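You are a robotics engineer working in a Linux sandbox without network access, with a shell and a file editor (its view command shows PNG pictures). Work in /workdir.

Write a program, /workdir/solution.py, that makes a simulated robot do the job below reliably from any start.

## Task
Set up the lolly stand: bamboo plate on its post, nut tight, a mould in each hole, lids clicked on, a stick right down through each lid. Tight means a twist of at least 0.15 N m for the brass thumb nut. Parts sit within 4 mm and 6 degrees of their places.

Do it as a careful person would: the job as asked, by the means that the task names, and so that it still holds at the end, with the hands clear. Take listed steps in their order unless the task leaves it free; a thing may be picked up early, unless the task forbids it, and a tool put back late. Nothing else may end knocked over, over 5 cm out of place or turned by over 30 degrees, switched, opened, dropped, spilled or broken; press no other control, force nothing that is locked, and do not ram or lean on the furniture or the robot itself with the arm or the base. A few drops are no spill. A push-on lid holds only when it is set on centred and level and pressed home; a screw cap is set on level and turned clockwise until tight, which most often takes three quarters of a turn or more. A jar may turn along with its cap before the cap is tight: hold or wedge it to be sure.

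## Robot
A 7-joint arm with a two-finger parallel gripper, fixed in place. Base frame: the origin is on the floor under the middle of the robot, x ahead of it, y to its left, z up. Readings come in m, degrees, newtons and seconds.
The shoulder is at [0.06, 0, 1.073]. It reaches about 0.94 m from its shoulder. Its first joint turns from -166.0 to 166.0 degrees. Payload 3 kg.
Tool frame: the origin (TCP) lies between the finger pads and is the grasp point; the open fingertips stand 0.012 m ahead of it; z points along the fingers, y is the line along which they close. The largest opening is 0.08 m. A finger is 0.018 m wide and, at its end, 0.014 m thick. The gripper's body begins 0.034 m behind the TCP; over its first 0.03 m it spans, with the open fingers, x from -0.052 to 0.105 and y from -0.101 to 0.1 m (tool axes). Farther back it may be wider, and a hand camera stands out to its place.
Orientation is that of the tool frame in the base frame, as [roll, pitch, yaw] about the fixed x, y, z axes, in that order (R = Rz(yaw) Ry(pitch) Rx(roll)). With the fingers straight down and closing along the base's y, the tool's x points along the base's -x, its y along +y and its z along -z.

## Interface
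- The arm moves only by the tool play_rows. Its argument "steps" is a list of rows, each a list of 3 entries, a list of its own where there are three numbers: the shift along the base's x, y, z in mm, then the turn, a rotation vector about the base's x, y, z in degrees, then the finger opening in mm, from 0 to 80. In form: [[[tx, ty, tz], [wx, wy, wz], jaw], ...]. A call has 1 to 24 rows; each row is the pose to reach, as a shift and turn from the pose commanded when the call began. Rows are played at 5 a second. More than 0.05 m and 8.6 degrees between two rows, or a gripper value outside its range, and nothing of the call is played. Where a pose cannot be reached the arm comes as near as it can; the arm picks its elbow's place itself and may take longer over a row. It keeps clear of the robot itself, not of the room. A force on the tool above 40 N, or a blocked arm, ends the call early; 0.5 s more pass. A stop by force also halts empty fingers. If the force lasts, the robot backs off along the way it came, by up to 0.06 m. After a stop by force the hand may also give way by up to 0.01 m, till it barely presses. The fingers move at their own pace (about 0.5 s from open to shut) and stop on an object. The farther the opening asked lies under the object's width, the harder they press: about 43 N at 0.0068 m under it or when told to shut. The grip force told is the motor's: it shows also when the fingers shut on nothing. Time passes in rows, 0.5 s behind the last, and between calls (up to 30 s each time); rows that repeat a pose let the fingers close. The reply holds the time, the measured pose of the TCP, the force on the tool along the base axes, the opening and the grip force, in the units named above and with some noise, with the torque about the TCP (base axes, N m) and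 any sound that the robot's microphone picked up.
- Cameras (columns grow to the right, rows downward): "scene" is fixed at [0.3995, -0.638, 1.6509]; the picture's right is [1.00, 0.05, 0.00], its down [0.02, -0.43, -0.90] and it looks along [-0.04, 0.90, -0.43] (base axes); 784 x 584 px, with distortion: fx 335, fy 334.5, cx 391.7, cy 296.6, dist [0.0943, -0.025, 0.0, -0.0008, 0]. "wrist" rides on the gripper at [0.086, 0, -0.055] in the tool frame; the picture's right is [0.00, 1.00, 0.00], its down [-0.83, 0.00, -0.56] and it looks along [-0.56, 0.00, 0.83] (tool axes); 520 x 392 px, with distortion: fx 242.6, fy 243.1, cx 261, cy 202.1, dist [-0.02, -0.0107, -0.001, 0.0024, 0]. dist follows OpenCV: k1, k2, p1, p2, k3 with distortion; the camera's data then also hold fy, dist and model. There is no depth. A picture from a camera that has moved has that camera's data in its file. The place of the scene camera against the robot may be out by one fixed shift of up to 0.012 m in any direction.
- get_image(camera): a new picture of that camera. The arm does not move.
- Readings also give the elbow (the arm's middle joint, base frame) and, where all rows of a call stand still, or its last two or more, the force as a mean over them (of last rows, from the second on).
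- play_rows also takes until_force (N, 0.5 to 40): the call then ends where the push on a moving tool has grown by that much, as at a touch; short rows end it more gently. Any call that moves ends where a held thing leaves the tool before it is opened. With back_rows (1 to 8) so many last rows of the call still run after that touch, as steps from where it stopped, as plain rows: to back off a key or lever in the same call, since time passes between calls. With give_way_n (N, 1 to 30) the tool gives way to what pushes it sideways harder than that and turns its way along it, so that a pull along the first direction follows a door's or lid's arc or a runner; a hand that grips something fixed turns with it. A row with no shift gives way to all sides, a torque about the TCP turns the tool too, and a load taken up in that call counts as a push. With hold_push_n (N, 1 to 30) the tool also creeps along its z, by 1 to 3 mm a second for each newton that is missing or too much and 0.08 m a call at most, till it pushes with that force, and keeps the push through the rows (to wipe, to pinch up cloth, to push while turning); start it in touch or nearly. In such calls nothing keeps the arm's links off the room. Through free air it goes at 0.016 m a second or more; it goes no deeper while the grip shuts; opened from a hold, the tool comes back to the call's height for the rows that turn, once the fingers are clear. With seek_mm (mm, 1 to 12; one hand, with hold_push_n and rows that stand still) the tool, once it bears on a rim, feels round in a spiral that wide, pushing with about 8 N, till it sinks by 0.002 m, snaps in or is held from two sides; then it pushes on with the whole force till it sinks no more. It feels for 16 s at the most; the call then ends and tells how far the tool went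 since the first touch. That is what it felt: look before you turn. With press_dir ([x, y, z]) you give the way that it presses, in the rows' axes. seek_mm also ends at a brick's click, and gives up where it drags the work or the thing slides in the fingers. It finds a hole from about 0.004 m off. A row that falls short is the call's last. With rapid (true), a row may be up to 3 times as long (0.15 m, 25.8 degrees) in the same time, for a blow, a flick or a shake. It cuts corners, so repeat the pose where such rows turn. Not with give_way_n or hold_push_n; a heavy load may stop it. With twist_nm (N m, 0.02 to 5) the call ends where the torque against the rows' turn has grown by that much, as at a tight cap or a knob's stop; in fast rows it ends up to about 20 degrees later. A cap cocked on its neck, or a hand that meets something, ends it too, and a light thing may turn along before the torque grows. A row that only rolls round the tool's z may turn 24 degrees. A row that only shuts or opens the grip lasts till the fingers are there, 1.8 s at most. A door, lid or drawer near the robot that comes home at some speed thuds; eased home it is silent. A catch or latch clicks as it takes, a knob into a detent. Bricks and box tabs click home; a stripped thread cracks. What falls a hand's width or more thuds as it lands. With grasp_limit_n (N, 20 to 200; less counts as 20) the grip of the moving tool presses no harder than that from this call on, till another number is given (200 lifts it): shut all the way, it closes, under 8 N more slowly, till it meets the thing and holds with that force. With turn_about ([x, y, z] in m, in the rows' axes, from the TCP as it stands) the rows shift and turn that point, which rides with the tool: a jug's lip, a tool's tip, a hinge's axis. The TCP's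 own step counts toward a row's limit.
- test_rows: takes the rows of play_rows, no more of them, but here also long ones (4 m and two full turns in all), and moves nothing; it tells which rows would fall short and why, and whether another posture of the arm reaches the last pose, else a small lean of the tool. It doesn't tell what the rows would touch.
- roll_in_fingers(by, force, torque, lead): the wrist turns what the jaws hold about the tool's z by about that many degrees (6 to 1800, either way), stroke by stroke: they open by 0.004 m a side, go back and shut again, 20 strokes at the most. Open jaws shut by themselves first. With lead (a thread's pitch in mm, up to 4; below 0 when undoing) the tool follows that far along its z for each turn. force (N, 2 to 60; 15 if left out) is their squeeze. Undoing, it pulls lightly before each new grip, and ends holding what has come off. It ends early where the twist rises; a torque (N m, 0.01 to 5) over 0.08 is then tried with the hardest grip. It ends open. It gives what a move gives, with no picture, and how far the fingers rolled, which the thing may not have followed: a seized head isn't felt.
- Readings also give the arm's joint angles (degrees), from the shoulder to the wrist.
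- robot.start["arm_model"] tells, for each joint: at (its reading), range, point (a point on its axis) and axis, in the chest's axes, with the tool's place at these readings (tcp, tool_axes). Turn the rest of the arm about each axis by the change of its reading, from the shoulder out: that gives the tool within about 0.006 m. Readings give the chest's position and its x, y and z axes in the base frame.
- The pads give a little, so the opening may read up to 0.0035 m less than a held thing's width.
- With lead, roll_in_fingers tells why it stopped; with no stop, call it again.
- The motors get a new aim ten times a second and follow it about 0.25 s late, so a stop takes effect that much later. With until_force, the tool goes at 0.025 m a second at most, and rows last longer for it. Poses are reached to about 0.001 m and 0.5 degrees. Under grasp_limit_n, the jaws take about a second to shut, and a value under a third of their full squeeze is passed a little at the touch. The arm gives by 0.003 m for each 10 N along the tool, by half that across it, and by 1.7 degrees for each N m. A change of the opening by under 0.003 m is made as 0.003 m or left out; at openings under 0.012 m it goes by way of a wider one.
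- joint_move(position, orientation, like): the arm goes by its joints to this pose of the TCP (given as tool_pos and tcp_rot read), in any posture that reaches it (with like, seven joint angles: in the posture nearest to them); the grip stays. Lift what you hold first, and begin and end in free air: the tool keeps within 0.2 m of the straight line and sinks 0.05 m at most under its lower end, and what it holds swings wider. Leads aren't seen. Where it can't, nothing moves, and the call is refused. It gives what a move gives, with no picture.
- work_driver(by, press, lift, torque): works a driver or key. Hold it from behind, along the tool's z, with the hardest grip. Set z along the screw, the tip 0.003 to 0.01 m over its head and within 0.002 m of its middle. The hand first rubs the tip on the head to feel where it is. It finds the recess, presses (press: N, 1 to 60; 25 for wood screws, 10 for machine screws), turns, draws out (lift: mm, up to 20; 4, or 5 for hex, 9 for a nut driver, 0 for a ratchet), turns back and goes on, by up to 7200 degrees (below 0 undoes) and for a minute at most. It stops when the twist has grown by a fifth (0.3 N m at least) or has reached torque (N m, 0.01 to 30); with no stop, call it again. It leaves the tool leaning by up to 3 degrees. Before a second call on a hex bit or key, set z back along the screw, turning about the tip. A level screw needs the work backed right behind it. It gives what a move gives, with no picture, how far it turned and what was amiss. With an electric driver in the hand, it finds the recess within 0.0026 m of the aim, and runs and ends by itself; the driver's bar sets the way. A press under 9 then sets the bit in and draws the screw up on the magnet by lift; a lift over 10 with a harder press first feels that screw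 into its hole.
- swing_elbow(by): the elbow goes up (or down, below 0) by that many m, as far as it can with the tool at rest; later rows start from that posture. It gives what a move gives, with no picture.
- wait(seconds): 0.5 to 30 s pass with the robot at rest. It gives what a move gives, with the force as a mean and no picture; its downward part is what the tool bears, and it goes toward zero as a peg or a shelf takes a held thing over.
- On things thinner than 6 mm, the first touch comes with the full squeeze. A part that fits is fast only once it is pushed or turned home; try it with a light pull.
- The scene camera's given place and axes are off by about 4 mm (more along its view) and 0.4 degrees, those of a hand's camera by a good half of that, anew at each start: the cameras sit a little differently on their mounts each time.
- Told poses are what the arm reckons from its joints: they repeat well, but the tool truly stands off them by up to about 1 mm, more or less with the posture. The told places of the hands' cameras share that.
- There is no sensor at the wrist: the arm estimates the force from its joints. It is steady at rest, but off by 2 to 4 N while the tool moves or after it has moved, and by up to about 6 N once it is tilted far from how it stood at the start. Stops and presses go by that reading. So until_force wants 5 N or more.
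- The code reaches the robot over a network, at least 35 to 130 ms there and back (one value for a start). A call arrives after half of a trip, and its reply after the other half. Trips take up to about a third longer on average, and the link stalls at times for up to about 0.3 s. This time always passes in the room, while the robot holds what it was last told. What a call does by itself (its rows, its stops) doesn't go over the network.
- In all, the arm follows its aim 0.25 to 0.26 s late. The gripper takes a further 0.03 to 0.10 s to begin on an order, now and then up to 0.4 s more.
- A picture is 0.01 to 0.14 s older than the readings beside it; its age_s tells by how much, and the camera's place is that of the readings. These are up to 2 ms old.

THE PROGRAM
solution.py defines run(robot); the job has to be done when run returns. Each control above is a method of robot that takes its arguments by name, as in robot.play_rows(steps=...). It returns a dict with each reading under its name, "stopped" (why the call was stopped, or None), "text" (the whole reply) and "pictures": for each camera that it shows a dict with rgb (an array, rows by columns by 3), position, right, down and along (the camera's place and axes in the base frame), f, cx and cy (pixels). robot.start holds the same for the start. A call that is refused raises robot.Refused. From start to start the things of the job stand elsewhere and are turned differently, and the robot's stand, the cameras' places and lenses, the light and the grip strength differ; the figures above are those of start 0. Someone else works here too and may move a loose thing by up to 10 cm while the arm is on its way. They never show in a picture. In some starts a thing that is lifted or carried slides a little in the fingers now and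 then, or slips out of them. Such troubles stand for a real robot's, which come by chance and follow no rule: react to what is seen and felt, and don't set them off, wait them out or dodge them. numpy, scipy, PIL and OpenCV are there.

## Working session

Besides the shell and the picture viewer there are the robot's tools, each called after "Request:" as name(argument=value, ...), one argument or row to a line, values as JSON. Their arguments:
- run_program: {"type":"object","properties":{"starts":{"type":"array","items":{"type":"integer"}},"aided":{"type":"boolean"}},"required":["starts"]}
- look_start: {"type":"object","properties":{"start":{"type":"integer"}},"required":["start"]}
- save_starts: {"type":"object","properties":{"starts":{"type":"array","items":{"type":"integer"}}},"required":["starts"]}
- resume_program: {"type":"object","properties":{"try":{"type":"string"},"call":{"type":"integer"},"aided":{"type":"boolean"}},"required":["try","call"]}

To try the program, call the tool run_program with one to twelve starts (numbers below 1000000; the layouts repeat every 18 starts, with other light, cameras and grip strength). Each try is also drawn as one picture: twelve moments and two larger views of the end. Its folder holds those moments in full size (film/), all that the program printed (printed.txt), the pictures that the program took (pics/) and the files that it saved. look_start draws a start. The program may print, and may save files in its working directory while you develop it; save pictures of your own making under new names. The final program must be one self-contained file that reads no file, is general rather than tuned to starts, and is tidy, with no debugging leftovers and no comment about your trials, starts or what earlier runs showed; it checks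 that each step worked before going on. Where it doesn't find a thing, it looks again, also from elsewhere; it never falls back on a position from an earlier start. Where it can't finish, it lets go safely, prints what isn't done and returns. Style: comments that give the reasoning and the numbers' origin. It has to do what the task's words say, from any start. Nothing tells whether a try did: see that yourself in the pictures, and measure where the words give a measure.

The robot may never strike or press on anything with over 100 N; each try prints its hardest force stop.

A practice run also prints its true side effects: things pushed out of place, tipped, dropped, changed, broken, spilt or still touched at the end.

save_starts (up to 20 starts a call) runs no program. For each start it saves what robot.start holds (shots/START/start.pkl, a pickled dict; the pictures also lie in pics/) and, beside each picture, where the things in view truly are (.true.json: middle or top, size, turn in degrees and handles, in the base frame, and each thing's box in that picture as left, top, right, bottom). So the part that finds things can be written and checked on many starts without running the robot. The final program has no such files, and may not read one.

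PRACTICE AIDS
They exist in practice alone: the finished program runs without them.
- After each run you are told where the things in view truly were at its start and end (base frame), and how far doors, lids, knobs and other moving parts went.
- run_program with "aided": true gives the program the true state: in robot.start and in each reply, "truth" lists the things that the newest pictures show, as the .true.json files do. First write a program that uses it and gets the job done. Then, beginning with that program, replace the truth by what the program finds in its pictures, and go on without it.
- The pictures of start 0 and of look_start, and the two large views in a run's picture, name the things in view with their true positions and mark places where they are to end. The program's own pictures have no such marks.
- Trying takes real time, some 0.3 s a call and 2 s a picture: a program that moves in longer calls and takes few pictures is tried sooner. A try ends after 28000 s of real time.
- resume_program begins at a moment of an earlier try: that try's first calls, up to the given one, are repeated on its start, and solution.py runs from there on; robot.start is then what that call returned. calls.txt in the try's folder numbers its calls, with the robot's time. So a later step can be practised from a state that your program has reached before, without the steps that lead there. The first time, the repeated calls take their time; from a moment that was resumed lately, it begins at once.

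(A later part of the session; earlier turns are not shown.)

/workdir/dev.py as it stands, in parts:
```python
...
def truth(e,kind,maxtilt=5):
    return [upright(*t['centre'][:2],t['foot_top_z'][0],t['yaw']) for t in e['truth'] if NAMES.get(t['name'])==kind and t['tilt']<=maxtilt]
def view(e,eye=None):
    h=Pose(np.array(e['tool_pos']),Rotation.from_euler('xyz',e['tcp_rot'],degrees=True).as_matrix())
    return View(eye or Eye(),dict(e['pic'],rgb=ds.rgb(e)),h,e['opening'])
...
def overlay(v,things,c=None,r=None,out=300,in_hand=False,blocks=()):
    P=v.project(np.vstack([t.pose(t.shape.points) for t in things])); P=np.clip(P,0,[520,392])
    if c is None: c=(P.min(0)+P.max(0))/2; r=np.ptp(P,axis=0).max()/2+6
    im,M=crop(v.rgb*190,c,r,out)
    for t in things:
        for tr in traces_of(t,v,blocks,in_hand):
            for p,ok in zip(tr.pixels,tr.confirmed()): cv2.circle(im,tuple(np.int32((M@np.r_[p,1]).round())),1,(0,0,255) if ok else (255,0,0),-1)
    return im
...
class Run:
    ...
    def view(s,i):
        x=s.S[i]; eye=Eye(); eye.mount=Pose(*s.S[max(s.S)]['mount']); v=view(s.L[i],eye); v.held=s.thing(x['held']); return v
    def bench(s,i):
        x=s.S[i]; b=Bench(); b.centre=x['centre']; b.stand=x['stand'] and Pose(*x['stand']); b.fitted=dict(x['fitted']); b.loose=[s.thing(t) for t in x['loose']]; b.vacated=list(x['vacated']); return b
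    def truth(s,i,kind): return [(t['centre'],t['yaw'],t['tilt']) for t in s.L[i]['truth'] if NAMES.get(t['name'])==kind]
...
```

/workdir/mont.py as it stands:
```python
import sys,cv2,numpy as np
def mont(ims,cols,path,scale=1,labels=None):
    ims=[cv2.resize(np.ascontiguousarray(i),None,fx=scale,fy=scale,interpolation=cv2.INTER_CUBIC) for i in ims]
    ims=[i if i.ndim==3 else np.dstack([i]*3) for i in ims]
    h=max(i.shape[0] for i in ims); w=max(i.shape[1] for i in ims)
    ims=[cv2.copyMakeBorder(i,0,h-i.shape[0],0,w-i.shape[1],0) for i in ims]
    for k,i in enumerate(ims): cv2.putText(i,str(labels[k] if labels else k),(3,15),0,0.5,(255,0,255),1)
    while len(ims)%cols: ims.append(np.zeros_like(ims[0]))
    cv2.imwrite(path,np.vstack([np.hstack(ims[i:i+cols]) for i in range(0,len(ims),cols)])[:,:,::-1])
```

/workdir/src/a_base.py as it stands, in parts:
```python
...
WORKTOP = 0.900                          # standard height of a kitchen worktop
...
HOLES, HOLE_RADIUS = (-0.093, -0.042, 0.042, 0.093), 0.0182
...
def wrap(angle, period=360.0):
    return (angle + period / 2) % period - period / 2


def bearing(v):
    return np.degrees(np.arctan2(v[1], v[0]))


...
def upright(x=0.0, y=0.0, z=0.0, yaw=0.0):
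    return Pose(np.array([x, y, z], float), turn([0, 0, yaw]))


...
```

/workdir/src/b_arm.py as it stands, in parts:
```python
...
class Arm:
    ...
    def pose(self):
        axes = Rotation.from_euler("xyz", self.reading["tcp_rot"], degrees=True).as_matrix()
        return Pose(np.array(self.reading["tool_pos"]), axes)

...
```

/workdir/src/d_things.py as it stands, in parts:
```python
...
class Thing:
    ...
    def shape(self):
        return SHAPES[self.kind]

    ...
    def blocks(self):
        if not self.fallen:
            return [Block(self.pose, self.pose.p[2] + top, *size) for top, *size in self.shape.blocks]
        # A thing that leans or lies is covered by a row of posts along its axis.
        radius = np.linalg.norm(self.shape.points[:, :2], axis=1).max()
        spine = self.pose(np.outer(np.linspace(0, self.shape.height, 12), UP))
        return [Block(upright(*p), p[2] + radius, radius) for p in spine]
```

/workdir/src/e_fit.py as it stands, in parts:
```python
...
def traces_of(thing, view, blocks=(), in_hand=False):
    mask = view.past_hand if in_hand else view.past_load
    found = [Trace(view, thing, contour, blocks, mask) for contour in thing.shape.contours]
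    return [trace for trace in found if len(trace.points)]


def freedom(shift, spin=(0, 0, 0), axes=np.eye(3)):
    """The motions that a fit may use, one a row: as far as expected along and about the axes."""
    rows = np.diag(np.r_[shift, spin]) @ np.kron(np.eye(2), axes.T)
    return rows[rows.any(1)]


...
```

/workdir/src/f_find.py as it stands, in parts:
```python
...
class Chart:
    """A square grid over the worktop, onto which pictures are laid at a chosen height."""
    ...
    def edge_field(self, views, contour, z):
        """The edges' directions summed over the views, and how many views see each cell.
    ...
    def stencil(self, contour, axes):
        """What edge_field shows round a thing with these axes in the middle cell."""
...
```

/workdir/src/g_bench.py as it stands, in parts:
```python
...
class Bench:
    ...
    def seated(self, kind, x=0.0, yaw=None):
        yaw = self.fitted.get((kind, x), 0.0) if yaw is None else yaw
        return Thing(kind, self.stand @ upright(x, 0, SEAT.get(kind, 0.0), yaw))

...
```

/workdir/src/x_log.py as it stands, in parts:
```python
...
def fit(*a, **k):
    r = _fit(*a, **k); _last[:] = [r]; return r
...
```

```bash
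cd /workdir && cat src/h_hand.py
```

```text
# ---------------------------------------------------------------------------- handling
class Handler:
    """Looks at things, picks them up, carries them and sets them down."""

    HOVER = 0.06            # from this height the camera sees a part whole and unhidden
    HEADROOM = 0.012

    def __init__(self, robot):
        self.robot, self.arm, self.eye, self.bench = robot, Arm(robot), Eye(), Bench()
        self.held = None        # the part in the hand, posed in the tool frame
        self.grasp = None
        self.misreading = None  # what the camera made of the held part when its place was known
        self.failed = []        # poses of the hand at which a grip did not work

    # ------------------------------------------------------------------------ moving
    def outline(self, hand):
        """Points all over the hand and its load."""
        points = hand_points(round(self.arm.opening, 3) if self.held else self.arm.jaw)
        if self.held:
            low, high = self.held.shape.points.min(0), self.held.shape.points.max(0)
            points = np.vstack([points, self.held.pose(box(*zip(low, high), 0.012))])
        return hand(points)

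    def cleared(self, hand):
        """The pose, raised till the hand and its load are clear of all known things."""
        blocks = self.bench.blocks()
        while clearance(self.outline(hand), blocks) < self.HEADROOM:
            hand = hand.raised(0.004)
        return hand

    def cruising(self, hand):
        """The pose at a height that also clears kitchen things as tall as a glass."""
        lowest = self.outline(hand)[:, 2].min()
        return self.cleared(hand.raised(WORKTOP + GLASS_HEIGHT + self.HEADROOM - lowest))

    def travel(self, goal):
        """Goes up, across and down."""
        start = self.arm.aim
        way = [start] + self.arm.between(start, goal, 0.02)
        height = max(self.cruising(pose).p[2] for pose in way)
        corners = [pose.raised(height - pose.p[2]) for pose in (start, goal)
                   if pose.p[2] < height - 0.003]
        self.arm.move(*corners, goal)

    def rise(self, height):
        pose = self.arm.aim
        self.arm.move(pose.raised(max(0, WORKTOP + height - pose.p[2])))

    # ------------------------------------------------------------------------ looking
    def holds(self, width):
        """Whether the fingers stand at this width; the pads give by up to 3.5 mm."""
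        return max(width - 0.004, 0.001) < self.arm.opening < width + 0.0015

    def notice_loss(self):
        lost = self.held is not None and not self.holds(self.grasp.width)
        if lost:
            self.held = None
        return lost

    def look(self):
        if self.notice_loss():
            raise Setback("the part has slipped out of the fingers")
        picture = self.robot.get_image(camera="wrist")["pictures"]["wrist"]
        return View(self.eye, picture, self.arm.pose, self.arm.opening, self.held)

    def look_from(self, hand):
        self.travel(hand)
        if not self.held and hand.p[2] > WORKTOP + 0.22:    # a joint move may sink by 0.05
            self.arm.untwist()
        return self.look()

    def two_looks(self, hand, height):
        """Pictures from this height, back along the hand's axis, and from 7 cm beside that."""
        back = hand.shifted(hand.R[:, 2] * height / min(hand.R[2, 2], -0.7))
        side = 0.07 * unit(hand.R[:, 1] * [1, 1, 0])
        aside = max(back.shifted(side), back.shifted(-side), key=self.arm.spare_reach)
        aside = max(aside, self.cruising(aside), key=lambda pose: pose.p[2])
        return [self.look_from(aside), self.look_from(self.cleared(back))]

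    def measured(self, thing, views, motions):
        """The thing as these close pictures show it."""
        blocks = self.bench.blocks(but=thing)
        seen = fit(thing, views, motions, blocks, search=14)
        if thing.kind == "lid":
            seen = fit(slot_found(seen, views), views, motions, blocks, search=2)
        if seen.support < FOUND:
            raise Setback(f"the {thing.kind} is not where it should be")
        return seen

    def sighted(self, view):
        """The held part as this picture shows it. It can slide, but only along the pads."""
        thing = replace(self.held, pose=view.hand @ self.held.pose)
        # Mould and stick are seen nearly end on along the tool's x, which is thus left fixed.
        motions = {"plate": freedom([0.003, 0.001, 0.003], [0.5] * 3, view.hand.R),
                   "mould": freedom([0, 0.001, 0.003], axes=view.hand.R),
                   "stick": freedom([0, 0.001, 0.003], [1, 0, 0], thing.pose.R)
                   }.get(thing.kind, freedom([0.003, 0.001, 0.003], axes=view.hand.R))
        seen = fit(thing, [view], motions, search=14, in_hand=True)
        return view.hand.inverse() @ seen.pose if seen.support > FOUND else None

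    def follow_load(self, view):
        """Takes note of a slide in the fingers. True if there was one."""
        seen, before = self.sighted(view), self.held.pose
        if seen is None or self.misreading is None:
            return False
        seen = seen.shifted(-self.misreading)
        slid = np.linalg.norm(seen.p - before.p) > 0.0012      # three times the scatter
        if slid or not self.misreading.any():
            self.held = replace(self.held, pose=seen)
        return slid

    # ------------------------------------------------------------------------ gripping
    def pick(self, thing, grasp):
        arm = self.arm
        arm.jaw = grasp.width + JAW_PLAY
        views = self.two_looks(thing.pose @ grasp.hand, self.HOVER)
        seen = self.measured(thing, views, loosely(thing))
        self.bench.loose[self.bench.loose.index(thing)] = seen
        planned, hand = thing.pose @ grasp.hand, over_worktop(seen.pose @ grasp.hand, arm.jaw)
        if np.abs(self.outline(hand) - self.outline(planned)).max() > 0.012:
            return False        # the plan was made for another pose
        arm.move(hand.raised(arm.aim.p[2] - hand.p[2]))
        self.failed.append(hand)
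        if arm.feel(hand, force=8, step=0.005) and arm.pose.p[2] > hand.p[2] + 0.003:
            raise Setback(f"the hand met something on its way to the {thing.kind}")
        arm.set_jaw(0)
        if not self.holds(grasp.width):
            arm.set_jaw(grasp.width + JAW_PLAY)
            raise Setback(f"the fingers missed the {thing.kind}")
        self.failed.pop()
        self.bench.loose.remove(seen)
        if thing.kind != "stick":
            self.bench.vacated.append(seen.middle)
        self.held = Thing(thing.kind, arm.aim.inverse() @ seen.pose)
        self.grasp = replace(grasp, hand=self.held.pose.inverse())
        self.misreading = np.zeros(3)
        if thing.kind in ("nut", "mould", "lid"):       # round edges mislead from so near
            sight = self.sighted(self.look())
            self.misreading = sight and sight.p - self.held.pose.p
        if thing.kind == "stick" and not seen.fallen:
            arm.move(arm.aim.shifted(RACK[2] * seen.pose.R[:, 2]))
        return True

    def lower(self, target):
        """Lowers the held part by feel. Returns how far over the target it came to bear."""
        end = target @ self.held.pose.inverse()
        self.arm.feel(end.raised(-0.007), step=0.004)
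        if self.notice_loss():
            raise Setback("the part has slipped out of the fingers")
        return self.arm.pose.p[2] - end.p[2]

    def release(self):
        self.held = None
        self.arm.set_jaw(self.grasp.width + JAW_PLAY)
        self.arm.move(self.arm.aim.raised(0.03), step=0.015)

    def free_places(self, thing):
        """Upright poses for a thing on the worktop, each with a cost for close neighbours."""
        blocks = self.bench.blocks(but=thing)
        rooms = [(min(block.distance(np.r_[p[:2], WORKTOP][None])[0] for block in blocks), p)
                 for p in self.bench.vacated]
        return [(0.1 / room, upright(*p[:2], WORKTOP, yaw))
                for room, p in sorted(rooms, key=lambda pair: -pair[0])[:3] if room > 0.035
                for yaw in range(0, 360, 20)]

    def put_down(self):
        """Stands the held part on a free place of the worktop."""
        kind = self.held.kind
        _, target = best_target(self.arm, self.grasp, self.free_places(None), 0.03,
                                self.bench.blocks(), self.arm.aim)
        if target is None:
            raise Setback(f"there is no room to put the {kind} down")
        self.travel((target @ self.held.pose.inverse()).raised(0.02))
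        self.lower(target)
        self.bench.loose.append(Thing(kind, target, 1.0))
        self.release()
```

```bash
cd /workdir && cat src/h_job.py
```

```text
# ---------------------------------------------------------------------------- the job
class Job(Handler):
    """The steps of the assembly, each with its check."""

    ATTEMPTS = 6
    RECEIVER = {"plate": "stand", "nut": "plate", "mould": "plate", "lid": "mould", "stick": "lid"}
    TWIST = 0.27            # N m: the task's 0.15 and the usual error of the arm's estimate
    PROOF_TURN = 60         # more than one ridge of the knurl and the give of the thread
    LID_PUSH = 30           # push fits take up to 24 N

    def __init__(self, robot):
        super().__init__(robot)
        self.surveys = 0
        self.steps = [("plate", 0.0), ("nut", 0.0), *product(("mould", "lid", "stick"), HOLES)]

    # ------------------------------------------------------------------------ getting to know
    def calibrate(self, plate):
        """Fits the camera's mounting to pictures of the plate from all round. True if it fits."""
        out, sure = bearing(plate.pose.p - self.arm.shoulder), 0.8
        view = self.look_from(Pose(plate.pose.p + 0.3 * UP, hand_axes(out)))
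        plate = fit(plate, [view], ON_WORKTOP, search=14)
        if plate.support < sure:
            return False
        views = [self.look_from(Pose(plate.pose.p + 0.16 * UP, hand_axes(out + swing)))
                 for swing in (180, 90, 0, -70)]
        for _ in range(2):
            plate = fit(plate, views, ON_WORKTOP, eye=self.eye)
        if plate.support < sure:
            self.eye.mount = upright()
            return False
        # The plate lies at the front of the work area.
        self.bench.centre = plate.pose.p + 0.12 * turn([0, 0, out])[:, 0]
        return True

    def find_work(self):
        """Looks round from high up for the plate, first steeply and then farther afield."""
        spot = np.r_[self.arm.aim.p[:2], WORKTOP + 0.35]
        out = bearing(spot - self.arm.shoulder)
        self.arm.jaw = 0.08
        for tilt, swing in product((0, -25, 10), (0, 55, -55, 110, -100)):
            view = self.look_from(Pose(spot, hand_axes(out + swing, tilt)))
            for plate in surest(find(STANDING["plate"], [view], spot, 0.7)):
                if plate.support > 0.85 and self.calibrate(plate):
                    return
        raise Setback("the plate is not to be seen")

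    def survey(self, needed):
        """Looks over the work area along two arcs, each time from other places."""
        self.notice_loss()
        self.arm.move(max(self.arm.aim, self.cruising(self.arm.aim), key=lambda pose: pose.p[2]))
        if not self.held:
            self.arm.jaw = 0.08
        shoulder, centre = self.arm.shoulder, self.bench.centre
        out, reach = bearing(centre - shoulder), apart(centre, shoulder)
        skew = (0, 25, -25)[self.surveys % 3]
        self.surveys += 1
        stations = [(reach - 0.12, a) for a in (-26, 0, 26)]
        stations += [(min(reach + 0.09, 0.71), a) for a in (30, 15, 0, -15, -30)]
        views = [self.look_from(upright(*shoulder[:2], WORKTOP + 0.27, out + angle)
                                @ Pose(np.array([radius, 0, 0]), hand_axes(skew, 12)))
                 for radius, angle in stations]
        self.bench.update(views, self.held, needed)

    # ------------------------------------------------------------------------ one part
    def targets(self, kind, x):
        """The (cost, pose) pairs in which a part is right at its seat."""
        slot = self.bench.fitted.get(("lid", x), 0.0)
        yaws = {"plate": (0, 180), "stick": (slot, slot + 180),
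                "lid": (90, 270)}.get(kind, range(0, 360, 10))      # slots across the plate
        return [(0.0, self.bench.seated(kind, x, yaw).pose) for yaw in yaws]

    def choose(self, kind, targets_of, lift):
        """The loose part of this kind and the grasp that get to a target most easily."""
        best = np.inf, None, None
        for thing in self.bench.all_loose(kind):
            blocks = self.bench.blocks(but=thing)
            cost, grasp = best_grasp(self.arm, thing, targets_of(thing), lift, blocks, self.failed)
            cost += 30 * max(0, 0.65 - thing.support)       # doubtful finds come last
            best = min(best, (cost, thing, grasp), key=lambda plan: plan[0])
        return best[1:]

    def fetch(self, kind, x):
        """Picks a part up for this seat. One that lies awkwardly is first stood up elsewhere."""
        if not self.bench.all_loose(kind):
            raise Setback(f"no loose {kind} is to be seen")
        for _ in range(4):
            thing, grasp = self.choose(kind, lambda t: [] if t.fallen else self.targets(kind, x),
                                       DEPTH[kind] + 0.008)
            if thing:
                if self.pick(thing, grasp):
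                    return
                continue
            thing, grasp = self.choose(kind, self.free_places, 0.03)
            if thing is None:
                break
            if self.pick(thing, grasp):
                self.put_down()
        raise Setback(f"no {kind} can be gripped")

    def align(self, kind, x, views):
        """Measures what takes the part, and lets the stand's known pose follow it."""
        bench, receiver = self.bench, self.RECEIVER[kind]
        expected = bench.seated(receiver, x if SHAPES[receiver].count > 1 else 0.0)
        seen = self.measured(expected, views, ON_WORKTOP).pose
        bench.stand = bench.stand.shifted(seen.p - expected.pose.p)
        if receiver in ("stand", "plate"):
            bench.stand = Pose(bench.stand.p, seen.R)
        elif receiver == "lid":
            bench.fitted["lid", x] = seen.yaw - bench.stand.yaw

    def insert(self, kind, x):
        """Brings the held part to its seat and lets go of it there."""
        def aimed():
            pose = best_target(arm, self.grasp, self.targets(kind, x), mouth,
                               self.bench.blocks(), arm.aim)[1]
            if pose is None:
                self.put_down()
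                raise Setback("the seat cannot be reached with this grip")
            return pose

        arm, mouth = self.arm, DEPTH[kind] + 0.006
        views = self.two_looks(aimed() @ self.grasp.hand, DEPTH[kind] + 0.05)
        self.follow_load(views[-1])
        self.align(kind, x, views)
        target = aimed()
        for _ in range(3):
            over = (target @ self.held.pose.inverse()).raised(mouth)
            arm.move(over.raised(max(0, arm.aim.p[2] - over.p[2])), over, step=0.02)
            if not self.follow_load(self.look()):
                break
        arm.sounds = ""
        # The nut comes to bear on the thread, 6 mm over its seat.
        if self.lower(target) > (0.0095 if kind == "nut" else 0.0045):
            self.feel_in(kind, target)
        if kind == "nut":
            self.start_thread(target)
        elif kind == "lid":
            self.push(self.LID_PUSH)
        self.release()

    def feel_in(self, kind, target):
        """Searches for the opening with a part that has come to bear too high."""
        arm = self.arm
        if kind != "stick":
            arm.play([arm.aim] * 3, hold_push_n=8, seek_mm=4, press_dir=[0, 0, -1])
            arm.aim = arm.pose
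            return
        # Rubbing would swivel a stick in the fingers, so it taps along the slot instead.
        for offset in ([0.003, 0], [-0.003, 0], [0, 0.002], [0, -0.002], [0.006, 0], [-0.006, 0]):
            if (arm.pose @ self.held.pose).p[2] < target.p[2] + DEPTH[kind] - 0.015:
                return
            beside = target @ upright(*offset)
            over = (beside @ self.held.pose.inverse()).raised(DEPTH[kind] + 0.008)
            arm.move(arm.aim.raised(0.006), over)
            self.lower(beside)
        raise Setback("the stick does not find the slot")

    def push(self, force):
        """Pushes straight down and eases off again. The arm gives 3 mm for each 10 N."""
        rest = self.arm.aim
        self.arm.feel(rest.raised(-0.0006 * force), force, step=0.002)
        self.arm.play(self.arm.between(self.arm.aim, rest, 0.01))

    def start_thread(self, target):
        """Gives the nut a first eighth of a turn about the stud, however it is held."""
        pivot, hand = target.p, self.arm.aim
        poses = [moved(hand, np.r_[0, 0, 0, -angle * UP], pivot) for angle in range(7, 50, 7)]
        blocks = self.bench.blocks()
        self.arm.play(list(takewhile(
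            lambda pose: strain(self.arm, pose, self.grasp.width + JAW_PLAY, 0.03, blocks) < np.inf,
            poses)))

    def free_arc(self, nut, jaw):
        """The heading at which the hand's longest free turn about the nut begins, and its span."""
        middle = bearing(nut.middle - self.arm.shoulder) - np.mean(self.arm.roll_range)
        headings = middle + np.arange(150, -151, -10)
        blocks = [b for b in self.bench.blocks(but=nut) if b.top > WORKTOP + STUD_TOP + 0.002]
        runs, _ = ndimage.label([
            clearance(Pose(nut.pose(0.014 * UP), hand_axes(heading))(hand_points(jaw)), blocks) > 0.004
            for heading in headings])
        if not runs.any():
            raise Setback("there is no room to turn the nut")
        free = headings[runs == np.bincount(runs[runs > 0]).argmax()]
        return free[0], max(free[0] - free[-1], 10)

    def proves_tight(self):
        """Turns the gripped nut on in small steps. True once it can take no more.

        The arm's torque reading scatters by as much as the 0.15 N m that is asked for. A nut
        whose knurl pries the hardest grip open, or that drags the stand round, has taken more.
        """
        arm, least = self.arm, self.arm.opening
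        plate = self.bench.seated("plate")
        for _ in range(self.PROOF_TURN // 6):
            seen = fit(plate, [self.look()], freedom([0.002, 0.002, 0], [0, 0, 10]), search=14)
            if seen.support < FOUND or abs(wrap(seen.pose.yaw - plate.pose.yaw)) > 2:
                return True
            arm.roll(6)
            least = min(least, arm.opening)
            if arm.opening > least + 0.00035:       # half the height of the knurl
                return True
        return False

    def tighten(self, seen):
        """Runs the nut down stroke by stroke, slowly towards the end, till it is tight."""
        arm, nut = self.arm, self.bench.seated("nut")
        arm.jaw = jaw = GRIP_WIDTH["nut"] + JAW_PLAY
        heading, span = self.free_arc(nut, jaw)
        # At home the fingertips, 12 mm ahead of the grip, stay 2 mm over the plate.
        home = Pose(np.r_[seen.middle[:2], nut.pose.p[2] + 0.014], hand_axes(heading))
        left, stopped = np.clip(seen.pose.p[2] - nut.pose.p[2], 0, THREAD), False
        self.travel(home.raised(0.03))
        for _ in range(14 + int(THREAD / PITCH * 360 / span)):      # some stops are false alarms
            arm.move(home.raised(left), step=0.01)
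            arm.set_jaw(0)
            if not self.holds(GRIP_WIDTH["nut"]):
                arm.set_jaw(jaw)
                raise Setback("the fingers missed the nut")
            nearly = left < 1.5 * PITCH
            if not (stopped and nearly):
                stopped = arm.roll(span, 11 if nearly else arm.ROW_ROLL, twist_nm=self.TWIST)
            elif self.proves_tight():
                arm.set_jaw(jaw)
                return
            else:
                stopped = False
            arm.set_jaw(jaw)
            turned = heading - arm.split(arm.aim)[0]
            arm.roll(-turned)
            left = max(0, left - PITCH * turned / 360)
        raise Setback("the nut does not get tight")

    def above(self, part, jaw):
        """The handiest pose of the hand with its fingertips on top of a seated part."""
        top, blocks = part.pose(UP * (part.shape.height + 0.012)), self.bench.blocks(but=part)
        now = self.arm.split(self.arm.aim)[0]
        poses = [(tilt / 10 + abs(swing) / 90, Pose(top, hand_axes(now + swing, tilt)))
                 for tilt in (0, 15, 30) for swing in range(-180, 180, 30)]
        return min(poses, key=lambda pair: pair[0] + strain(self.arm, pair[1], jaw, 0.02, blocks))[1]

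    def inspect(self, kind, x):
        """The part on its seat as seen from two sides, and whether it is home."""
        part = Thing(kind, self.targets(kind, x)[0][1])
        self.arm.jaw = 0.08
        views = self.two_looks(self.above(part, 0.08), 0.035)
        if kind == "nut":
            self.align(kind, x, views)      # tightening may have turned the stand
            part = self.bench.seated(kind)
        seen = self.measured(part, views, freedom([0.002, 0.002, 0.004], [2, 2, 4]))
        # The task allows 4 mm and 6 degrees; a quarter of that is left for the measuring.
        return seen, np.linalg.norm(seen.middle - part.middle) < 0.003 and seen.pose.lean < 4.5

    def press(self, part):
        """Presses a part home with the fingertips: shut on a lid or stick, else astride."""
        self.arm.jaw = 0.0 if part.kind in ("lid", "stick") else 0.02
        hand = self.above(part, self.arm.jaw)
        self.travel(hand.raised(0.015))
        if self.arm.feel(hand.raised(-DEPTH[part.kind])) and part.kind == "lid":
            self.push(self.LID_PUSH)
        self.arm.move(hand.raised(0.015))

    def secure(self, kind, x):
        """Makes sure that the part on this seat is home and fast."""
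        seen, home = self.inspect(kind, x)
        if kind == "nut":
            self.tighten(seen)
            seen, home = self.inspect(kind, x)
        elif not home or (kind == "lid" and "snap" not in self.arm.sounds):
            self.press(seen)
            seen, home = self.inspect(kind, x)
        if not home:
            raise Setback(f"the {kind} is not home")
        self.bench.fitted[kind, x] = seen.pose.yaw - self.bench.stand.yaw if kind != "plate" else 0.0

    def sits(self, kind, x):
        """Whether a part is on this seat already: one that slipped may have fallen into place."""
        with suppress(Setback):
            return bool(self.inspect(kind, x))
        return False

    def mount(self, kind, x):
        for attempt in range(self.ATTEMPTS):
            try:
                if attempt or self.bench.stand is None:
                    self.survey(kind)
                if self.held or not (attempt and self.sits(kind, x)):
                    if not self.held:
                        self.fetch(kind, x)
                    self.insert(kind, x)
                self.secure(kind, x)
                return
            except (Setback, self.robot.Refused) as setback:
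                print(f"Setback with a {kind}: {setback}")
        raise Setback(f"a {kind} could not be fitted")

    # ------------------------------------------------------------------------ the whole
    def assemble(self):
        self.find_work()
        for kind, x in self.steps:
            self.mount(kind, x)

    def withdraw(self):
        """Sets down what is still in the hand and takes the hand clear."""
        self.notice_loss()
        if self.held:
            self.put_down()
        self.rise(0.25)


def run(robot):
    job = Job(robot)
    for stage in (job.assemble, job.withdraw):
        try:
            stage()
        except (Setback, robot.Refused) as setback:
            print(f"Giving up: {setback}")
    missing = [kind for kind, x in job.steps if (kind, x) not in job.bench.fitted]
    print("Not done: " + ", ".join(missing) if missing else "The lolly stand is set up.")
```

```bash
cd /workdir && cat src/x_log.py build.py rep.sh lg.sh show.py dev.py; ls runs
```

```text
# ---------------------------------------------------------------------------- practice log
import json as _json, sys as _sys, traceback as _tb, pickle as _pickle, time as _time
np.set_printoptions(suppress=True, precision=1, linewidth=200)
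_NAMES={'lolly stand':'stand','bamboo plate':'plate','brass thumb nut':'nut','lolly mould':'mould','slotted lid':'lid','lolly stick':'stick','drinking glass':'glass'}
class Logged:
    def __init__(s, robot):
        s.r = robot; s.start = robot.start; s.Refused = robot.Refused; s.last = robot.start; s.log = []; s.n = 0; s.truth = []
        s.calls = open('rows.txt', 'w', buffering=1)
    def __getattr__(s, name):
        def call(**k):
            r = getattr(s.r, name)(**k); s.n += 1
            st = _tb.extract_stack()
            where = '>'.join(f.name for f in st[:-1] if f.filename == st[-1].filename and f.name not in ('run', '<listcomp>', 'look', 'play', '<module>', 'assemble', 'mount', 'wrapped', 'look_from'))
            if name == 'get_image':
                s.log.append(dict(tag=where, n=s.n, truth=r.get('truth', []), tool_pos=s.last['tool_pos'], tcp_rot=s.last['tcp_rot'], opening=s.last['opening']))
                _json.dump(s.log, open('log.json', 'w'))
                print(s.n, 'PIC', len(s.log) - 1, where, file=s.calls)
            elif 'tool_pos' in r:
                s.last = r
                print(s.n, name[:4], where, {a: b for a, b in k.items() if a != 'steps'}, len(k.get('steps', [])), r['time_s'], r['tool_pos'], r['tcp_rot'], r['ft_force'], r['moment'][2], r['opening'], r['joint angles'],
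                      (r['stopped'] or '')[:75], [l for l in r['text'].splitlines() if l.startswith('heard')], file=s.calls)
            else:
                print(s.n, name, where, r['text'][:300], file=s.calls)
            return r
        return call
def _err(job, t, back=2):
    T = [x for e in job.robot.log[-back:] for x in e['truth'] if _NAMES.get(x['name']) == t.kind]
    if not T: return ''
    x = min(T[::-1], key=lambda x: np.linalg.norm(t.middle - x['centre']))
    return 'ERR %s yaw %.1f tilt %d' % (1000 * (t.middle - x['centre']), wrap(t.pose.yaw - x['yaw'], 180) if t.kind in ('stand', 'plate', 'lid', 'stick') else 0, x['tilt'])
def _spy(cls, name, say):
    inner = getattr(cls, name)
    def wrapped(self, *a, **k):
        r = inner(self, *a, **k)
        print('%d/%d' % (self.robot.n, len(self.robot.log) - 1), name, say(self, r, *a))
        return r
    setattr(cls, name, wrapped)
_fit = fit; _last = []
def fit(*a, **k):
    r = _fit(*a, **k); _last[:] = [r]; return r
def _plain(t): return t and (t.kind, t.pose.p, t.pose.R, t.support)
def _dump(s):
    b = s.bench
    _pickle.dump(dict(mount=(s.eye.mount.p, s.eye.mount.R), centre=b.centre, stand=b.stand and (b.stand.p, b.stand.R), fitted=dict(b.fitted), loose=[_plain(t) for t in b.loose], vacated=list(b.vacated), held=_plain(s.held), n=s.robot.n, pic=len(s.robot.log) - 1), open('states.pkl', 'ab'))
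    return ''
_look = Handler.look
def look(s):
    v = _look(s); _dump(s); return v
Handler.look = look
_spy(Job, 'calibrate', lambda s, r, p: '%s %.2f %s %s' % (r, _last[0].support, 1000 * s.eye.mount.p, _err(s, _last[0])))
_spy(Job, 'survey', lambda s, r, *a: ' '.join('%s%s %.2f' % (t.kind[:3], 'F' * bool(t.fallen), t.support) for t in s.bench.loose))
_spy(Job, 'choose', lambda s, r, kind, *a: r[0] and '%s %s head %.0f lean %s at %s' % (kind, 1000 * r[0].middle, *s.arm.split(r[0].pose @ r[1].hand), 1000 * r[1].hand.p))
_spy(Handler, 'measured', lambda s, r, t, *a: '%s %.2f moved %s %.1f lean %.1f %s' % (t.kind, r.support, 1000 * (r.middle - t.middle), wrap(r.pose.yaw - t.pose.yaw), r.pose.lean, _err(s, r)))
_spy(Handler, 'sighted', lambda s, r, v: '%.2f %s open %.1f' % (_last[0].support, r and 1000 * (r.p - s.held.pose.p), 1000 * s.arm.opening))
_spy(Handler, 'follow_load', lambda s, r, v: '%s %s' % ('SLID' * bool(r), _err(s, Thing(s.held.kind, v.hand @ s.held.pose), 1)))
_spy(Handler, 'lower', lambda s, r, *a: '%s %.1f %s' % (s.held.kind, 1000 * r, s.arm.reading['ft_force']))
_spy(Job, 'feel_in', lambda s, r, k, t: 'SEEK %s' % (1000 * ((s.arm.pose @ s.held.pose).p - t.p)))
_spy(Job, 'push', lambda s, r, *a: s.arm.sounds)
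_spy(Job, 'press', lambda s, r, *a: 'PRESS')
_spy(Job, 'secure', lambda s, r, *a: 'DONE %s t=%.0f cpu=%.0f' % (a, s.arm.reading['time_s'], _time.process_time()))
_init = Setback.__init__
def _noted(self, *a):
    _init(self, *a); print('   !', a[0], _last and '(last fit %s %.2f)' % (_last[0].kind, _last[0].support))
Setback.__init__ = _noted
_run = run
def run(robot):
    out = _sys.stdout; _sys.stdout = open('out.txt', 'w', buffering=1)
    try: _run(Logged(robot))
    except Exception: print(_tb.format_exc())
    _sys.stdout = out; print(open('out.txt').read()[-60:])
import glob,sys
files=sorted(glob.glob('/workdir/src/[a-h]_*.py'))+['/workdir/src/x_%s.py'%n for n in sys.argv[1:]]
open('/workdir/solution.py','w').write('\n\n\n'.join(open(f).read().strip('\n') for f in files)+'\n')
compile(open('/workdir/solution.py').read(),'solution.py','exec')
#!/bin/bash
# rep.sh PREFIX : short account of each try
for d in $(ls -d runs/$1_start* | sort -V); do
  echo "== ${d#runs/} $(tail -1 $d/out.txt | cut -c1-80) t=$(grep -o 't=[0-9]*' $d/out.txt | tail -1 | cut -c3-) stops=$(grep -c 'torque grew' $d/rows.txt) proof=$(grep -c 'proves_tight>roll' $d/rows.txt) jm=$(grep -c ' join ' $d/rows.txt)"
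  grep -E "^   !|SEEK|PRESS|SLID|Error|Giving|line [0-9]+" $d/out.txt | sed 's/  */ /g' | cut -c1-${2:-130} | head -${3:-12}
done
#!/bin/bash
# lg.sh RUN FROMPIC TOPIC
awk -v a=$2 -v b=$3 '{split($1,x,"/"); if(x[2]!="")p=x[2]+0; if(p>=a&&p<=b&&$1!="Setback")print}' runs/${1/_/_start}/out.txt | sed 's/  */ /g; s/\[ /[/g; s/ \]/]/g; s/ gla 0\...//g; s/; the commanded pose is now the measured one//; s/is not where it should be/NOT THERE/' | grep -vE "${4:-^$}" | cut -c1-150
from dev import *
ims=[];lab=[]
for a in sys.argv[1:]:
    if '_' in a: R=Run(a); name=a; continue
    i=int(a); v=R.view(i); b=R.bench(i)
    ims.append(draw(v,[t for t in b.loose if t.kind!='glass']+([replace(v.held,pose=v.hand@v.held.pose)] if v.held else []))); lab.append(name+' '+a+' '+R.L[i]['tag'][-22:])
mont(ims,min(len(ims),3 if len(ims)<=6 else 4),'v/m.png',.8 if len(ims)>6 else 1,lab)
import glob,ds,numpy as np,cv2,sys,os
from mont import mont
np.set_printoptions(suppress=True,linewidth=200,precision=2)
for _f in sorted(glob.glob('/workdir/src/[a-h]_*.py')): exec(compile(open(_f).read(),_f,'exec'))
RUNS=['runs/007_start5']+sorted(glob.glob('runs/009*'))
NAMES={'lolly stand':'stand','bamboo plate':'plate','brass thumb nut':'nut','lolly mould':'mould','slotted lid':'lid','lolly stick':'stick','drinking glass':'glass'}
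TALL={'stand':.067,'plate':.008,'nut':.015,'mould':.078,'lid':.022,'stick':.125,'glass':.109}
def truth(e,kind,maxtilt=5):
    return [upright(*t['centre'][:2],t['foot_top_z'][0],t['yaw']) for t in e['truth'] if NAMES.get(t['name'])==kind and t['tilt']<=maxtilt]
def view(e,eye=None):
    h=Pose(np.array(e['tool_pos']),Rotation.from_euler('xyz',e['tcp_rot'],degrees=True).as_matrix())
    return View(eye or Eye(),dict(e['pic'],rgb=ds.rgb(e)),h,e['opening'])
def crop(im,c,r,out=200):
    s=out/(2*r); M=np.array([[s,0,out/2-s*c[0]],[0,s,out/2-s*c[1]]])
    return np.clip(cv2.warpAffine(im,M,(out,out),flags=cv2.INTER_CUBIC),0,255).astype(np.uint8),M
def overlay(v,things,c=None,r=None,out=300,in_hand=False,blocks=()):
    P=v.project(np.vstack([t.pose(t.shape.points) for t in things])); P=np.clip(P,0,[520,392])
    if c is None: c=(P.min(0)+P.max(0))/2; r=np.ptp(P,axis=0).max()/2+6
    im,M=crop(v.rgb*190,c,r,out)
    for t in things:
        for tr in traces_of(t,v,blocks,in_hand):
            for p,ok in zip(tr.pixels,tr.confirmed()): cv2.circle(im,tuple(np.int32((M@np.r_[p,1]).round())),1,(0,0,255) if ok else (255,0,0),-1)
    return im
FLAT=freedom([.004,.004,0],[0,0,3])
def calibrated(L):
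    eye=Eye(); C=[e for e in L if e['tag']=='calib']; V=[view(e,eye) for e in C]
    t=Thing('plate',truth(C[0],'plate')[0])
    for k in range(2): t=fit(t,V,FLAT,eye=eye)
    return eye,t,V
import pickle
class Run:
    def __init__(s,d):
        d=d if d.startswith('runs') else 'runs/'+d.replace('_','_start'); s.d=d; s.L=ds.load(d); s.S={}
        with open(d+'/states.pkl','rb') as f:
            while True:
                try: x=pickle.load(f); s.S[x['pic']]=x
                except EOFError: break
    def thing(s,t): return t and Thing(t[0],Pose(t[1],t[2]),t[3])
    def view(s,i):
        x=s.S[i]; eye=Eye(); eye.mount=Pose(*s.S[max(s.S)]['mount']); v=view(s.L[i],eye); v.held=s.thing(x['held']); return v
    def bench(s,i):
        x=s.S[i]; b=Bench(); b.centre=x['centre']; b.stand=x['stand'] and Pose(*x['stand']); b.fitted=dict(x['fitted']); b.loose=[s.thing(t) for t in x['loose']]; b.vacated=list(x['vacated']); return b
    def truth(s,i,kind): return [(t['centre'],t['yaw'],t['tilt']) for t in s.L[i]['truth'] if NAMES.get(t['name'])==kind]
def draw(v,things):
    im=np.clip(v.rgb*190,0,255).astype(np.uint8)
    for t in things:
        for c in t.shape.contours[:1]: cv2.polylines(im,[cv2.convexHull(np.int32(np.clip(v.project(t.pose(c.points)),-2000,2000)))],True,(255,0,0) if t.fallen else (0,0,255))
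    return im
002_start0
003_start0
004_start0
005_start0
006_start0
007_start5
008_start5
009_start1
009_start10
009_start15
009_start17
009_start2
009_start3
010_start0
010_start11
010_start12
010_start13
010_start14
010_start16
010_start4
010_start5
010_start6
010_start7
010_start8
010_start9
011_start0
012_start0
013_start1
013_start10
013_start15
013_start17
013_start2
013_start3
013_start5
013_start6
```

```bash
cd /workdir && ./rep.sh 013 130 8; cat t15.py; cat src/x_nut.py; ls runs/013_start15; cat ds.py
```

```text
== 013_start1 The lolly stand is set up. t=571 stops=1 proof=5 jm=0
62/25 follow_load SLID ERR [ 0.9 -0.1 -0.2] yaw 0.0 tilt 0
== 013_start2 The lolly stand is set up. t=617 stops=1 proof=5 jm=0
 ! the stick is not where it should be (last fit stick 0.00)
 ! the stick is not where it should be (last fit stick 0.00)
 ! no stick can be gripped (last fit stick 0.81)
 ! the stick is not where it should be (last fit stick 0.01)
415/140 feel_in SEEK [1.7 1. 5.4]
== 013_start3 Not done: mould, lid, lid, lid, lid, stick, stick, stick, stick t=400 stops=1 proof=5 jm=2
 ! a move ended early (stopped in row 6: the held thing left the tool; the commanded pose is now the measured one) (last fit mould
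 ! the mould is not where it should be (last fit mould 0.25)
 ! a move ended early (stopped in row 4: the held thing left the tool; the commanded pose is now the measured one) (last fit mould
 ! the mould is not where it should be (last fit mould 0.16)
 ! the mould is not where it should be (last fit mould 0.49)
 ! the mould is not where it should be (last fit mould 0.24)
 ! no mould can be gripped (last fit mould 0.24)
 ! the mould is not where it should be (last fit mould 0.22)
== 013_start5 Not done: stick, stick, stick t=494 stops=2 proof=2 jm=1
66/26 feel_in SEEK [0.9 0.5 5.8]
271/85 follow_load SLID ERR [-2.2 1.4 -1.7] yaw -0.2 tilt 0
 ! the stick is not where it should be (last fit stick 0.49)
 ! the stick is not where it should be (last fit stick 0.46)
 ! the stick is not where it should be (last fit stick 0.40)
 ! the stick is not where it should be (last fit stick 0.45)
 ! a move ended early (stopped in row 2: the held thing left the tool; the commanded pose is now the measured one) (last fit stick
 ! the stick is not where it should be (last fit stick 0.48)
== 013_start6 The lolly stand is set up. t=572 stops=1 proof=4 jm=0
41/17 follow_load SLID ERR [ 0. -0.1 0.4] yaw 0.2 tilt 0
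66/26 feel_in SEEK [-0.2 -0.1 5.9]
319/102 follow_load SLID ERR [-0.6 -0.7 1.1] yaw 0.0 tilt 1
363/116 follow_load SLID ERR [ 0.5 0.4 -1.9] yaw 0.4 tilt 1
== 013_start10 The lolly stand is set up. t=644 stops=1 proof=4 jm=0
213/67 follow_load SLID ERR [-0.6 1.5 -0.7] yaw 0.0 tilt 0
215/68 follow_load SLID ERR [-0.4 1.1 0.8] yaw 0.0 tilt 0
236/76 follow_load SLID ERR [ 0.1 -0.3 -1. ] yaw 2.9 tilt 0
261/85 follow_load SLID ERR [ 0.6 -0.4 -1.2] yaw 1.1 tilt 0
 ! a move ended early (stopped in row 8: the held thing left the tool; the commanded pose is now the measured one) (last fit lid 0
 ! the lid is not where it should be (last fit lid 0.16)
== 013_start15 Not done: lid, stick, stick, stick, stick t=584 stops=2 proof=12 jm=3
45/18 feel_in SEEK [-0.2 -1.3 0.4]
63/25 follow_load SLID ERR [-1.7 1. 3.1] yaw 0.0 tilt 0
67/26 feel_in SEEK [-0.8 -0. 8.7]
 ! a move ended early (stopped in row 8: the held thing left the tool; the commanded pose is now the measured one) (last fit mould
 ! the mould is not where it should be (last fit mould 0.11)
 ! the mould is not where it should be (last fit mould 0.20)
 ! the mould is not where it should be (last fit mould 0.13)
 ! a move ended early (stopped in row 9: the held thing left the tool; the commanded pose is now the measured one) (last fit lid 0
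== 013_start17 The lolly stand is set up. t=625 stops=2 proof=3 jm=0
51/21 feel_in SEEK [-0.9 -0.4 0.1]
69/28 follow_load SLID ERR [ 0.8 -2.1 2.5] yaw 0.0 tilt 0
73/29 feel_in SEEK [ 1.2 -1.9 8.8]
191/58 follow_load SLID ERR [-0.3 0.2 1.7] yaw 0.0 tilt 0
212/66 follow_load SLID ERR [ 1.7 1.1 -3.9] yaw 0.0 tilt 0
214/67 follow_load SLID ERR [ 1.4 1.8 -6.2] yaw 0.0 tilt 0
218/68 feel_in SEEK [ 1.2 0.7 -6.3]
239/76 follow_load SLID ERR [ 1.2 -1.5 -1.1] yaw 0.5 tilt 2
from dev import *
cv2.setNumThreads(1)
for d in ['013_2','013_17']:
    R=Run(d); S=[i for i,e in enumerate(R.L) if e['tag']=='survey']
    c=np.mean([t[0] for t in max((R.truth(i,'stick') for i in S[:8]),key=len)],0)
    for j in range(0,len(S),8):
        V=[R.view(i) for i in S[j:j+8]]; G=guesses(STANDING['rack'],V,R.bench(S[0]).centre,.48,30)
        print(d,[(n,round(apart(g.p,c)*1000),round(g.yaw),round(fit(Thing('rack',g),V,ON_WORKTOP,(),3).support,2)) for n,g in enumerate(G) if apart(g.p,c)<.05])
def run(robot):
    a=Arm(robot); a.jaw=0
    def rep(tag):
        T={t['name']:t for t in robot.get_image(camera='wrist')['truth']}; r=a.reading
        print(tag,'hand',r['tcp_rot'][2],'nut',T['brass thumb nut']['yaw'],'stand',T['lolly stand']['yaw'] if 'lolly stand' in T else T['bamboo plate']['yaw'],'M',r['moment'][2],'op',r['opening'],(r['stopped'] or '')[:18])
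    rep('start')
    a.roll(195); rep('195')
    for i in range(16): a.roll(4); rep('+4')
    print(a.reading['text'])
    a.set_jaw(.039); rep('open'); a.roll(-60); rep('back'); a.set_jaw(0); rep('shut')
    for i in range(8): a.roll(-2); rep('-2')
    a.roll(60,2,twist_nm=.3); rep('slow'); a.play([a.aim]*3); rep('rest')
    a.roll(-60); rep('undo'); a.roll(120,twist_nm=.3); rep('fast')
calls.txt
film
film.png
log.json
out.txt
pics
printed.txt
rows.txt
solution.py
states.pkl
import json,glob,cv2,numpy as np
def load(d):
    log=json.load(open(d+'/log.json')); f=sorted(glob.glob(d+'/pics/*_wrist.json'))[1:]
    out=[]
    for e,j in zip(log,f):
        p={k:(np.array(v) if isinstance(v,list) else v) for k,v in json.load(open(j)).items()}; e['pic']=p; e['file']=j[:-4]+'png'; out.append(e)
    assert len(f)==len(log),(len(f),len(log))
    return out
def rgb(e): return cv2.imread(e['file'])[:,:,::-1].copy()
```

View /workdir/start0/pics/000_scene.png

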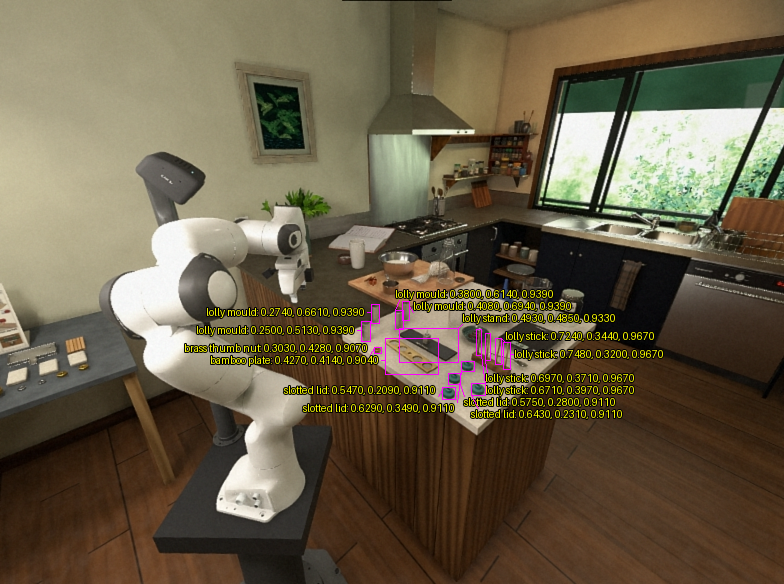

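```bash
cd /workdir && cat > t16.py <<'E'
from dev import *
cv2.setNumThreads(1)
ims=[];lab=[]
for d in ['013_2','013_17','013_1']:
    R=Run(d); S=[i for i,e in enumerate(R.L) if e['tag']=='survey'][:8]
    T=max((R.truth(i,'stick') for i in S),key=len)
    c=np.mean([t[0] for t in T],0); print(d,c,[t[1] for t in T])
    V=[R.view(i) for i in S]
    rack=Thing('rack',upright(*c[:2],WORKTOP,T[0][1]+90))
    vs=sorted(V,key=lambda v:-sum(len(t.points) for t in traces_of(rack,v)))[:3]
    for v in vs: ims.append(overlay(v,[rack])); lab.append(d)
    ch=Chart(c,.12,.003); f,seen=ch.edge_field(V,rack.shape.contours[0],WORKTOP+.02)
    im=np.dstack([128+60*f.real,128+60*f.imag,seen*40]).clip(0,255).astype(np.uint8)
    ims.append(cv2.resize(im,(300,300),interpolation=0)); lab.append('field')
    s=ch.stencil(rack.shape.contours[0],rack.pose.R); print(s.shape,abs(s).sum())
mont(ims,4,'v/m.png',1,lab)
E
OMP_NUM_THREADS=1 python t16.py
```

```text
013_2 [0.4  0.56 0.97] [90.0, 90.0, 90.0, 90.0]
(49, 49) 0.99308664
013_17 [ 0.81 -0.15  0.97] [0.0, 0.0, 0.0, 0.0]
(49, 49) 0.9912422
013_1 [0.53 0.39 0.97] [45.0, 45.0, 45.0, 45.0]
(41, 41) 0.9930867
```

View /workdir/v/m.png

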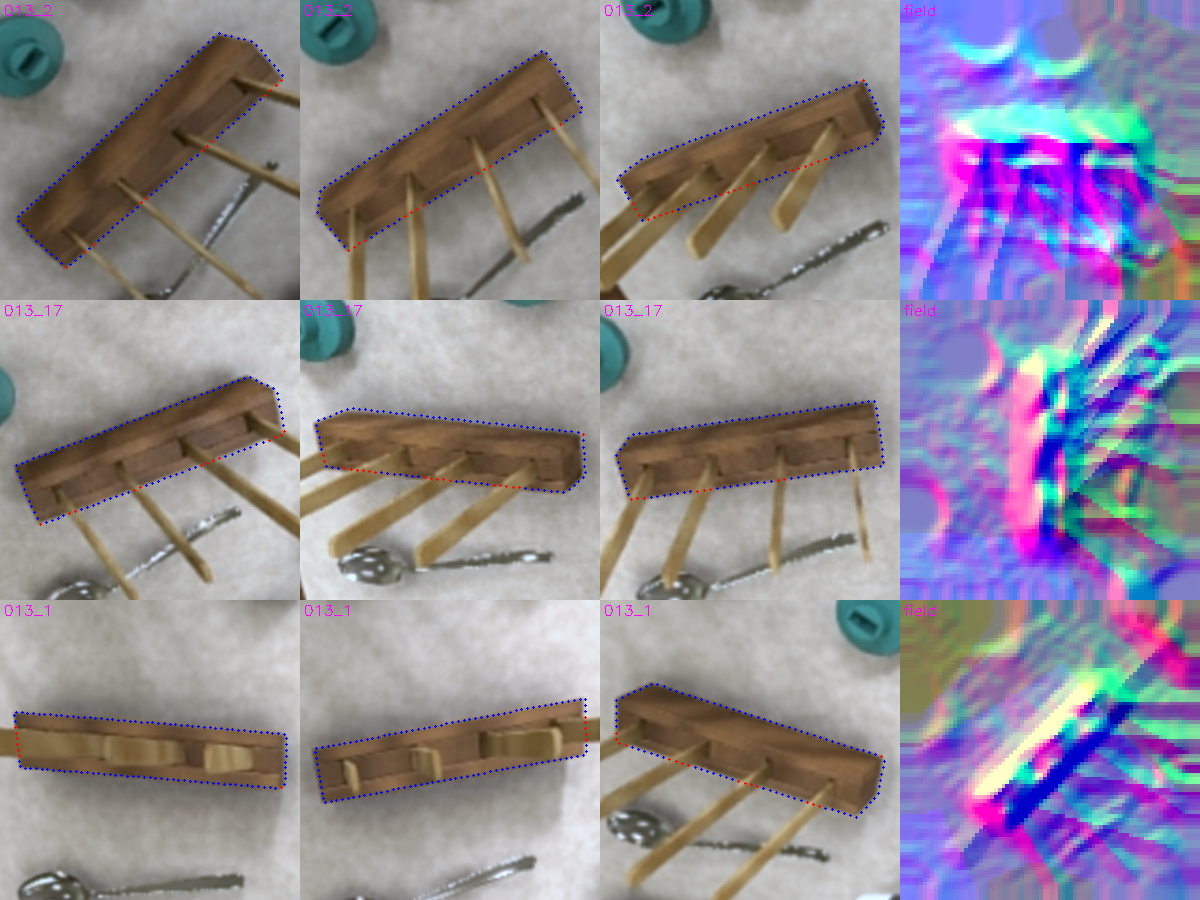

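```bash
cd /workdir && cat > t17.py <<'E'
from dev import *
cv2.setNumThreads(1)
ims=[];lab=[]
for d in ['013_5','013_1','013_2','013_6','013_10','013_17','011_0']:
    R=Run(d); I=[i for i,e in enumerate(R.L) if 'secure>inspect' in e['tag'] and sum(k=='lid' for k,_ in R.S[i]['fitted'])==4]
    out=[]
    for i in I[::2]:
        b=R.bench(i); x=[h for h in HOLES if ('stick',h) not in b.fitted][0]
        part=b.seated('stick',x,b.fitted['lid',x]); V=[R.view(i),R.view(i+1)]
        s=fit(part,V,freedom([0.002, 0.002, 0.004], [2, 2, 4]),b.blocks(but=part),14)
        out.append('%.2f z%.1f h%.0f'%(s.support,1000*(s.middle-part.middle)[2],wrap(bearing(-V[1].hand.R[:,0])-b.stand.yaw,180)))
        if (d=='013_5' and i<=I[2]) or (d=='013_1' and i<=I[2]):
            for v in V: ims.append(overlay(v,[s],blocks=b.blocks(but=part))); lab.append(d+' %d'%i)
    print(d,out)
mont(ims,4,'v/m.png',1,lab)
E
OMP_NUM_THREADS=1 python t17.py
```

```text
013_5 ['0.71 z0.3 h32', '0.49 z0.7 h28', '0.48 z0.3 h40']
013_1 ['0.85 z0.1 h-89', '0.82 z1.3 h30', '0.86 z-0.1 h-89', '0.80 z0.0 h-30']
013_2 ['0.81 z0.6 h-82', '0.79 z0.1 h57', '0.83 z0.3 h-84', '0.75 z0.1 h59']
013_6 ['0.81 z0.3 h89', '0.81 z0.4 h31', '0.84 z0.2 h-89', '0.85 z0.1 h59']
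013_10 ['0.82 z0.6 h89', '0.84 z0.2 h55', '0.85 z-0.4 h89', '0.82 z0.2 h29']
013_17 ['0.81 z-0.1 h-89', '0.76 z-0.9 h-59', '0.81 z-0.5 h90', '0.83 z0.7 h29']
011_0 ['0.82 z-0.1 h-89', '0.78 z1.3 h31', '0.82 z0.4 h-89', '0.83 z-0.2 h59']
```

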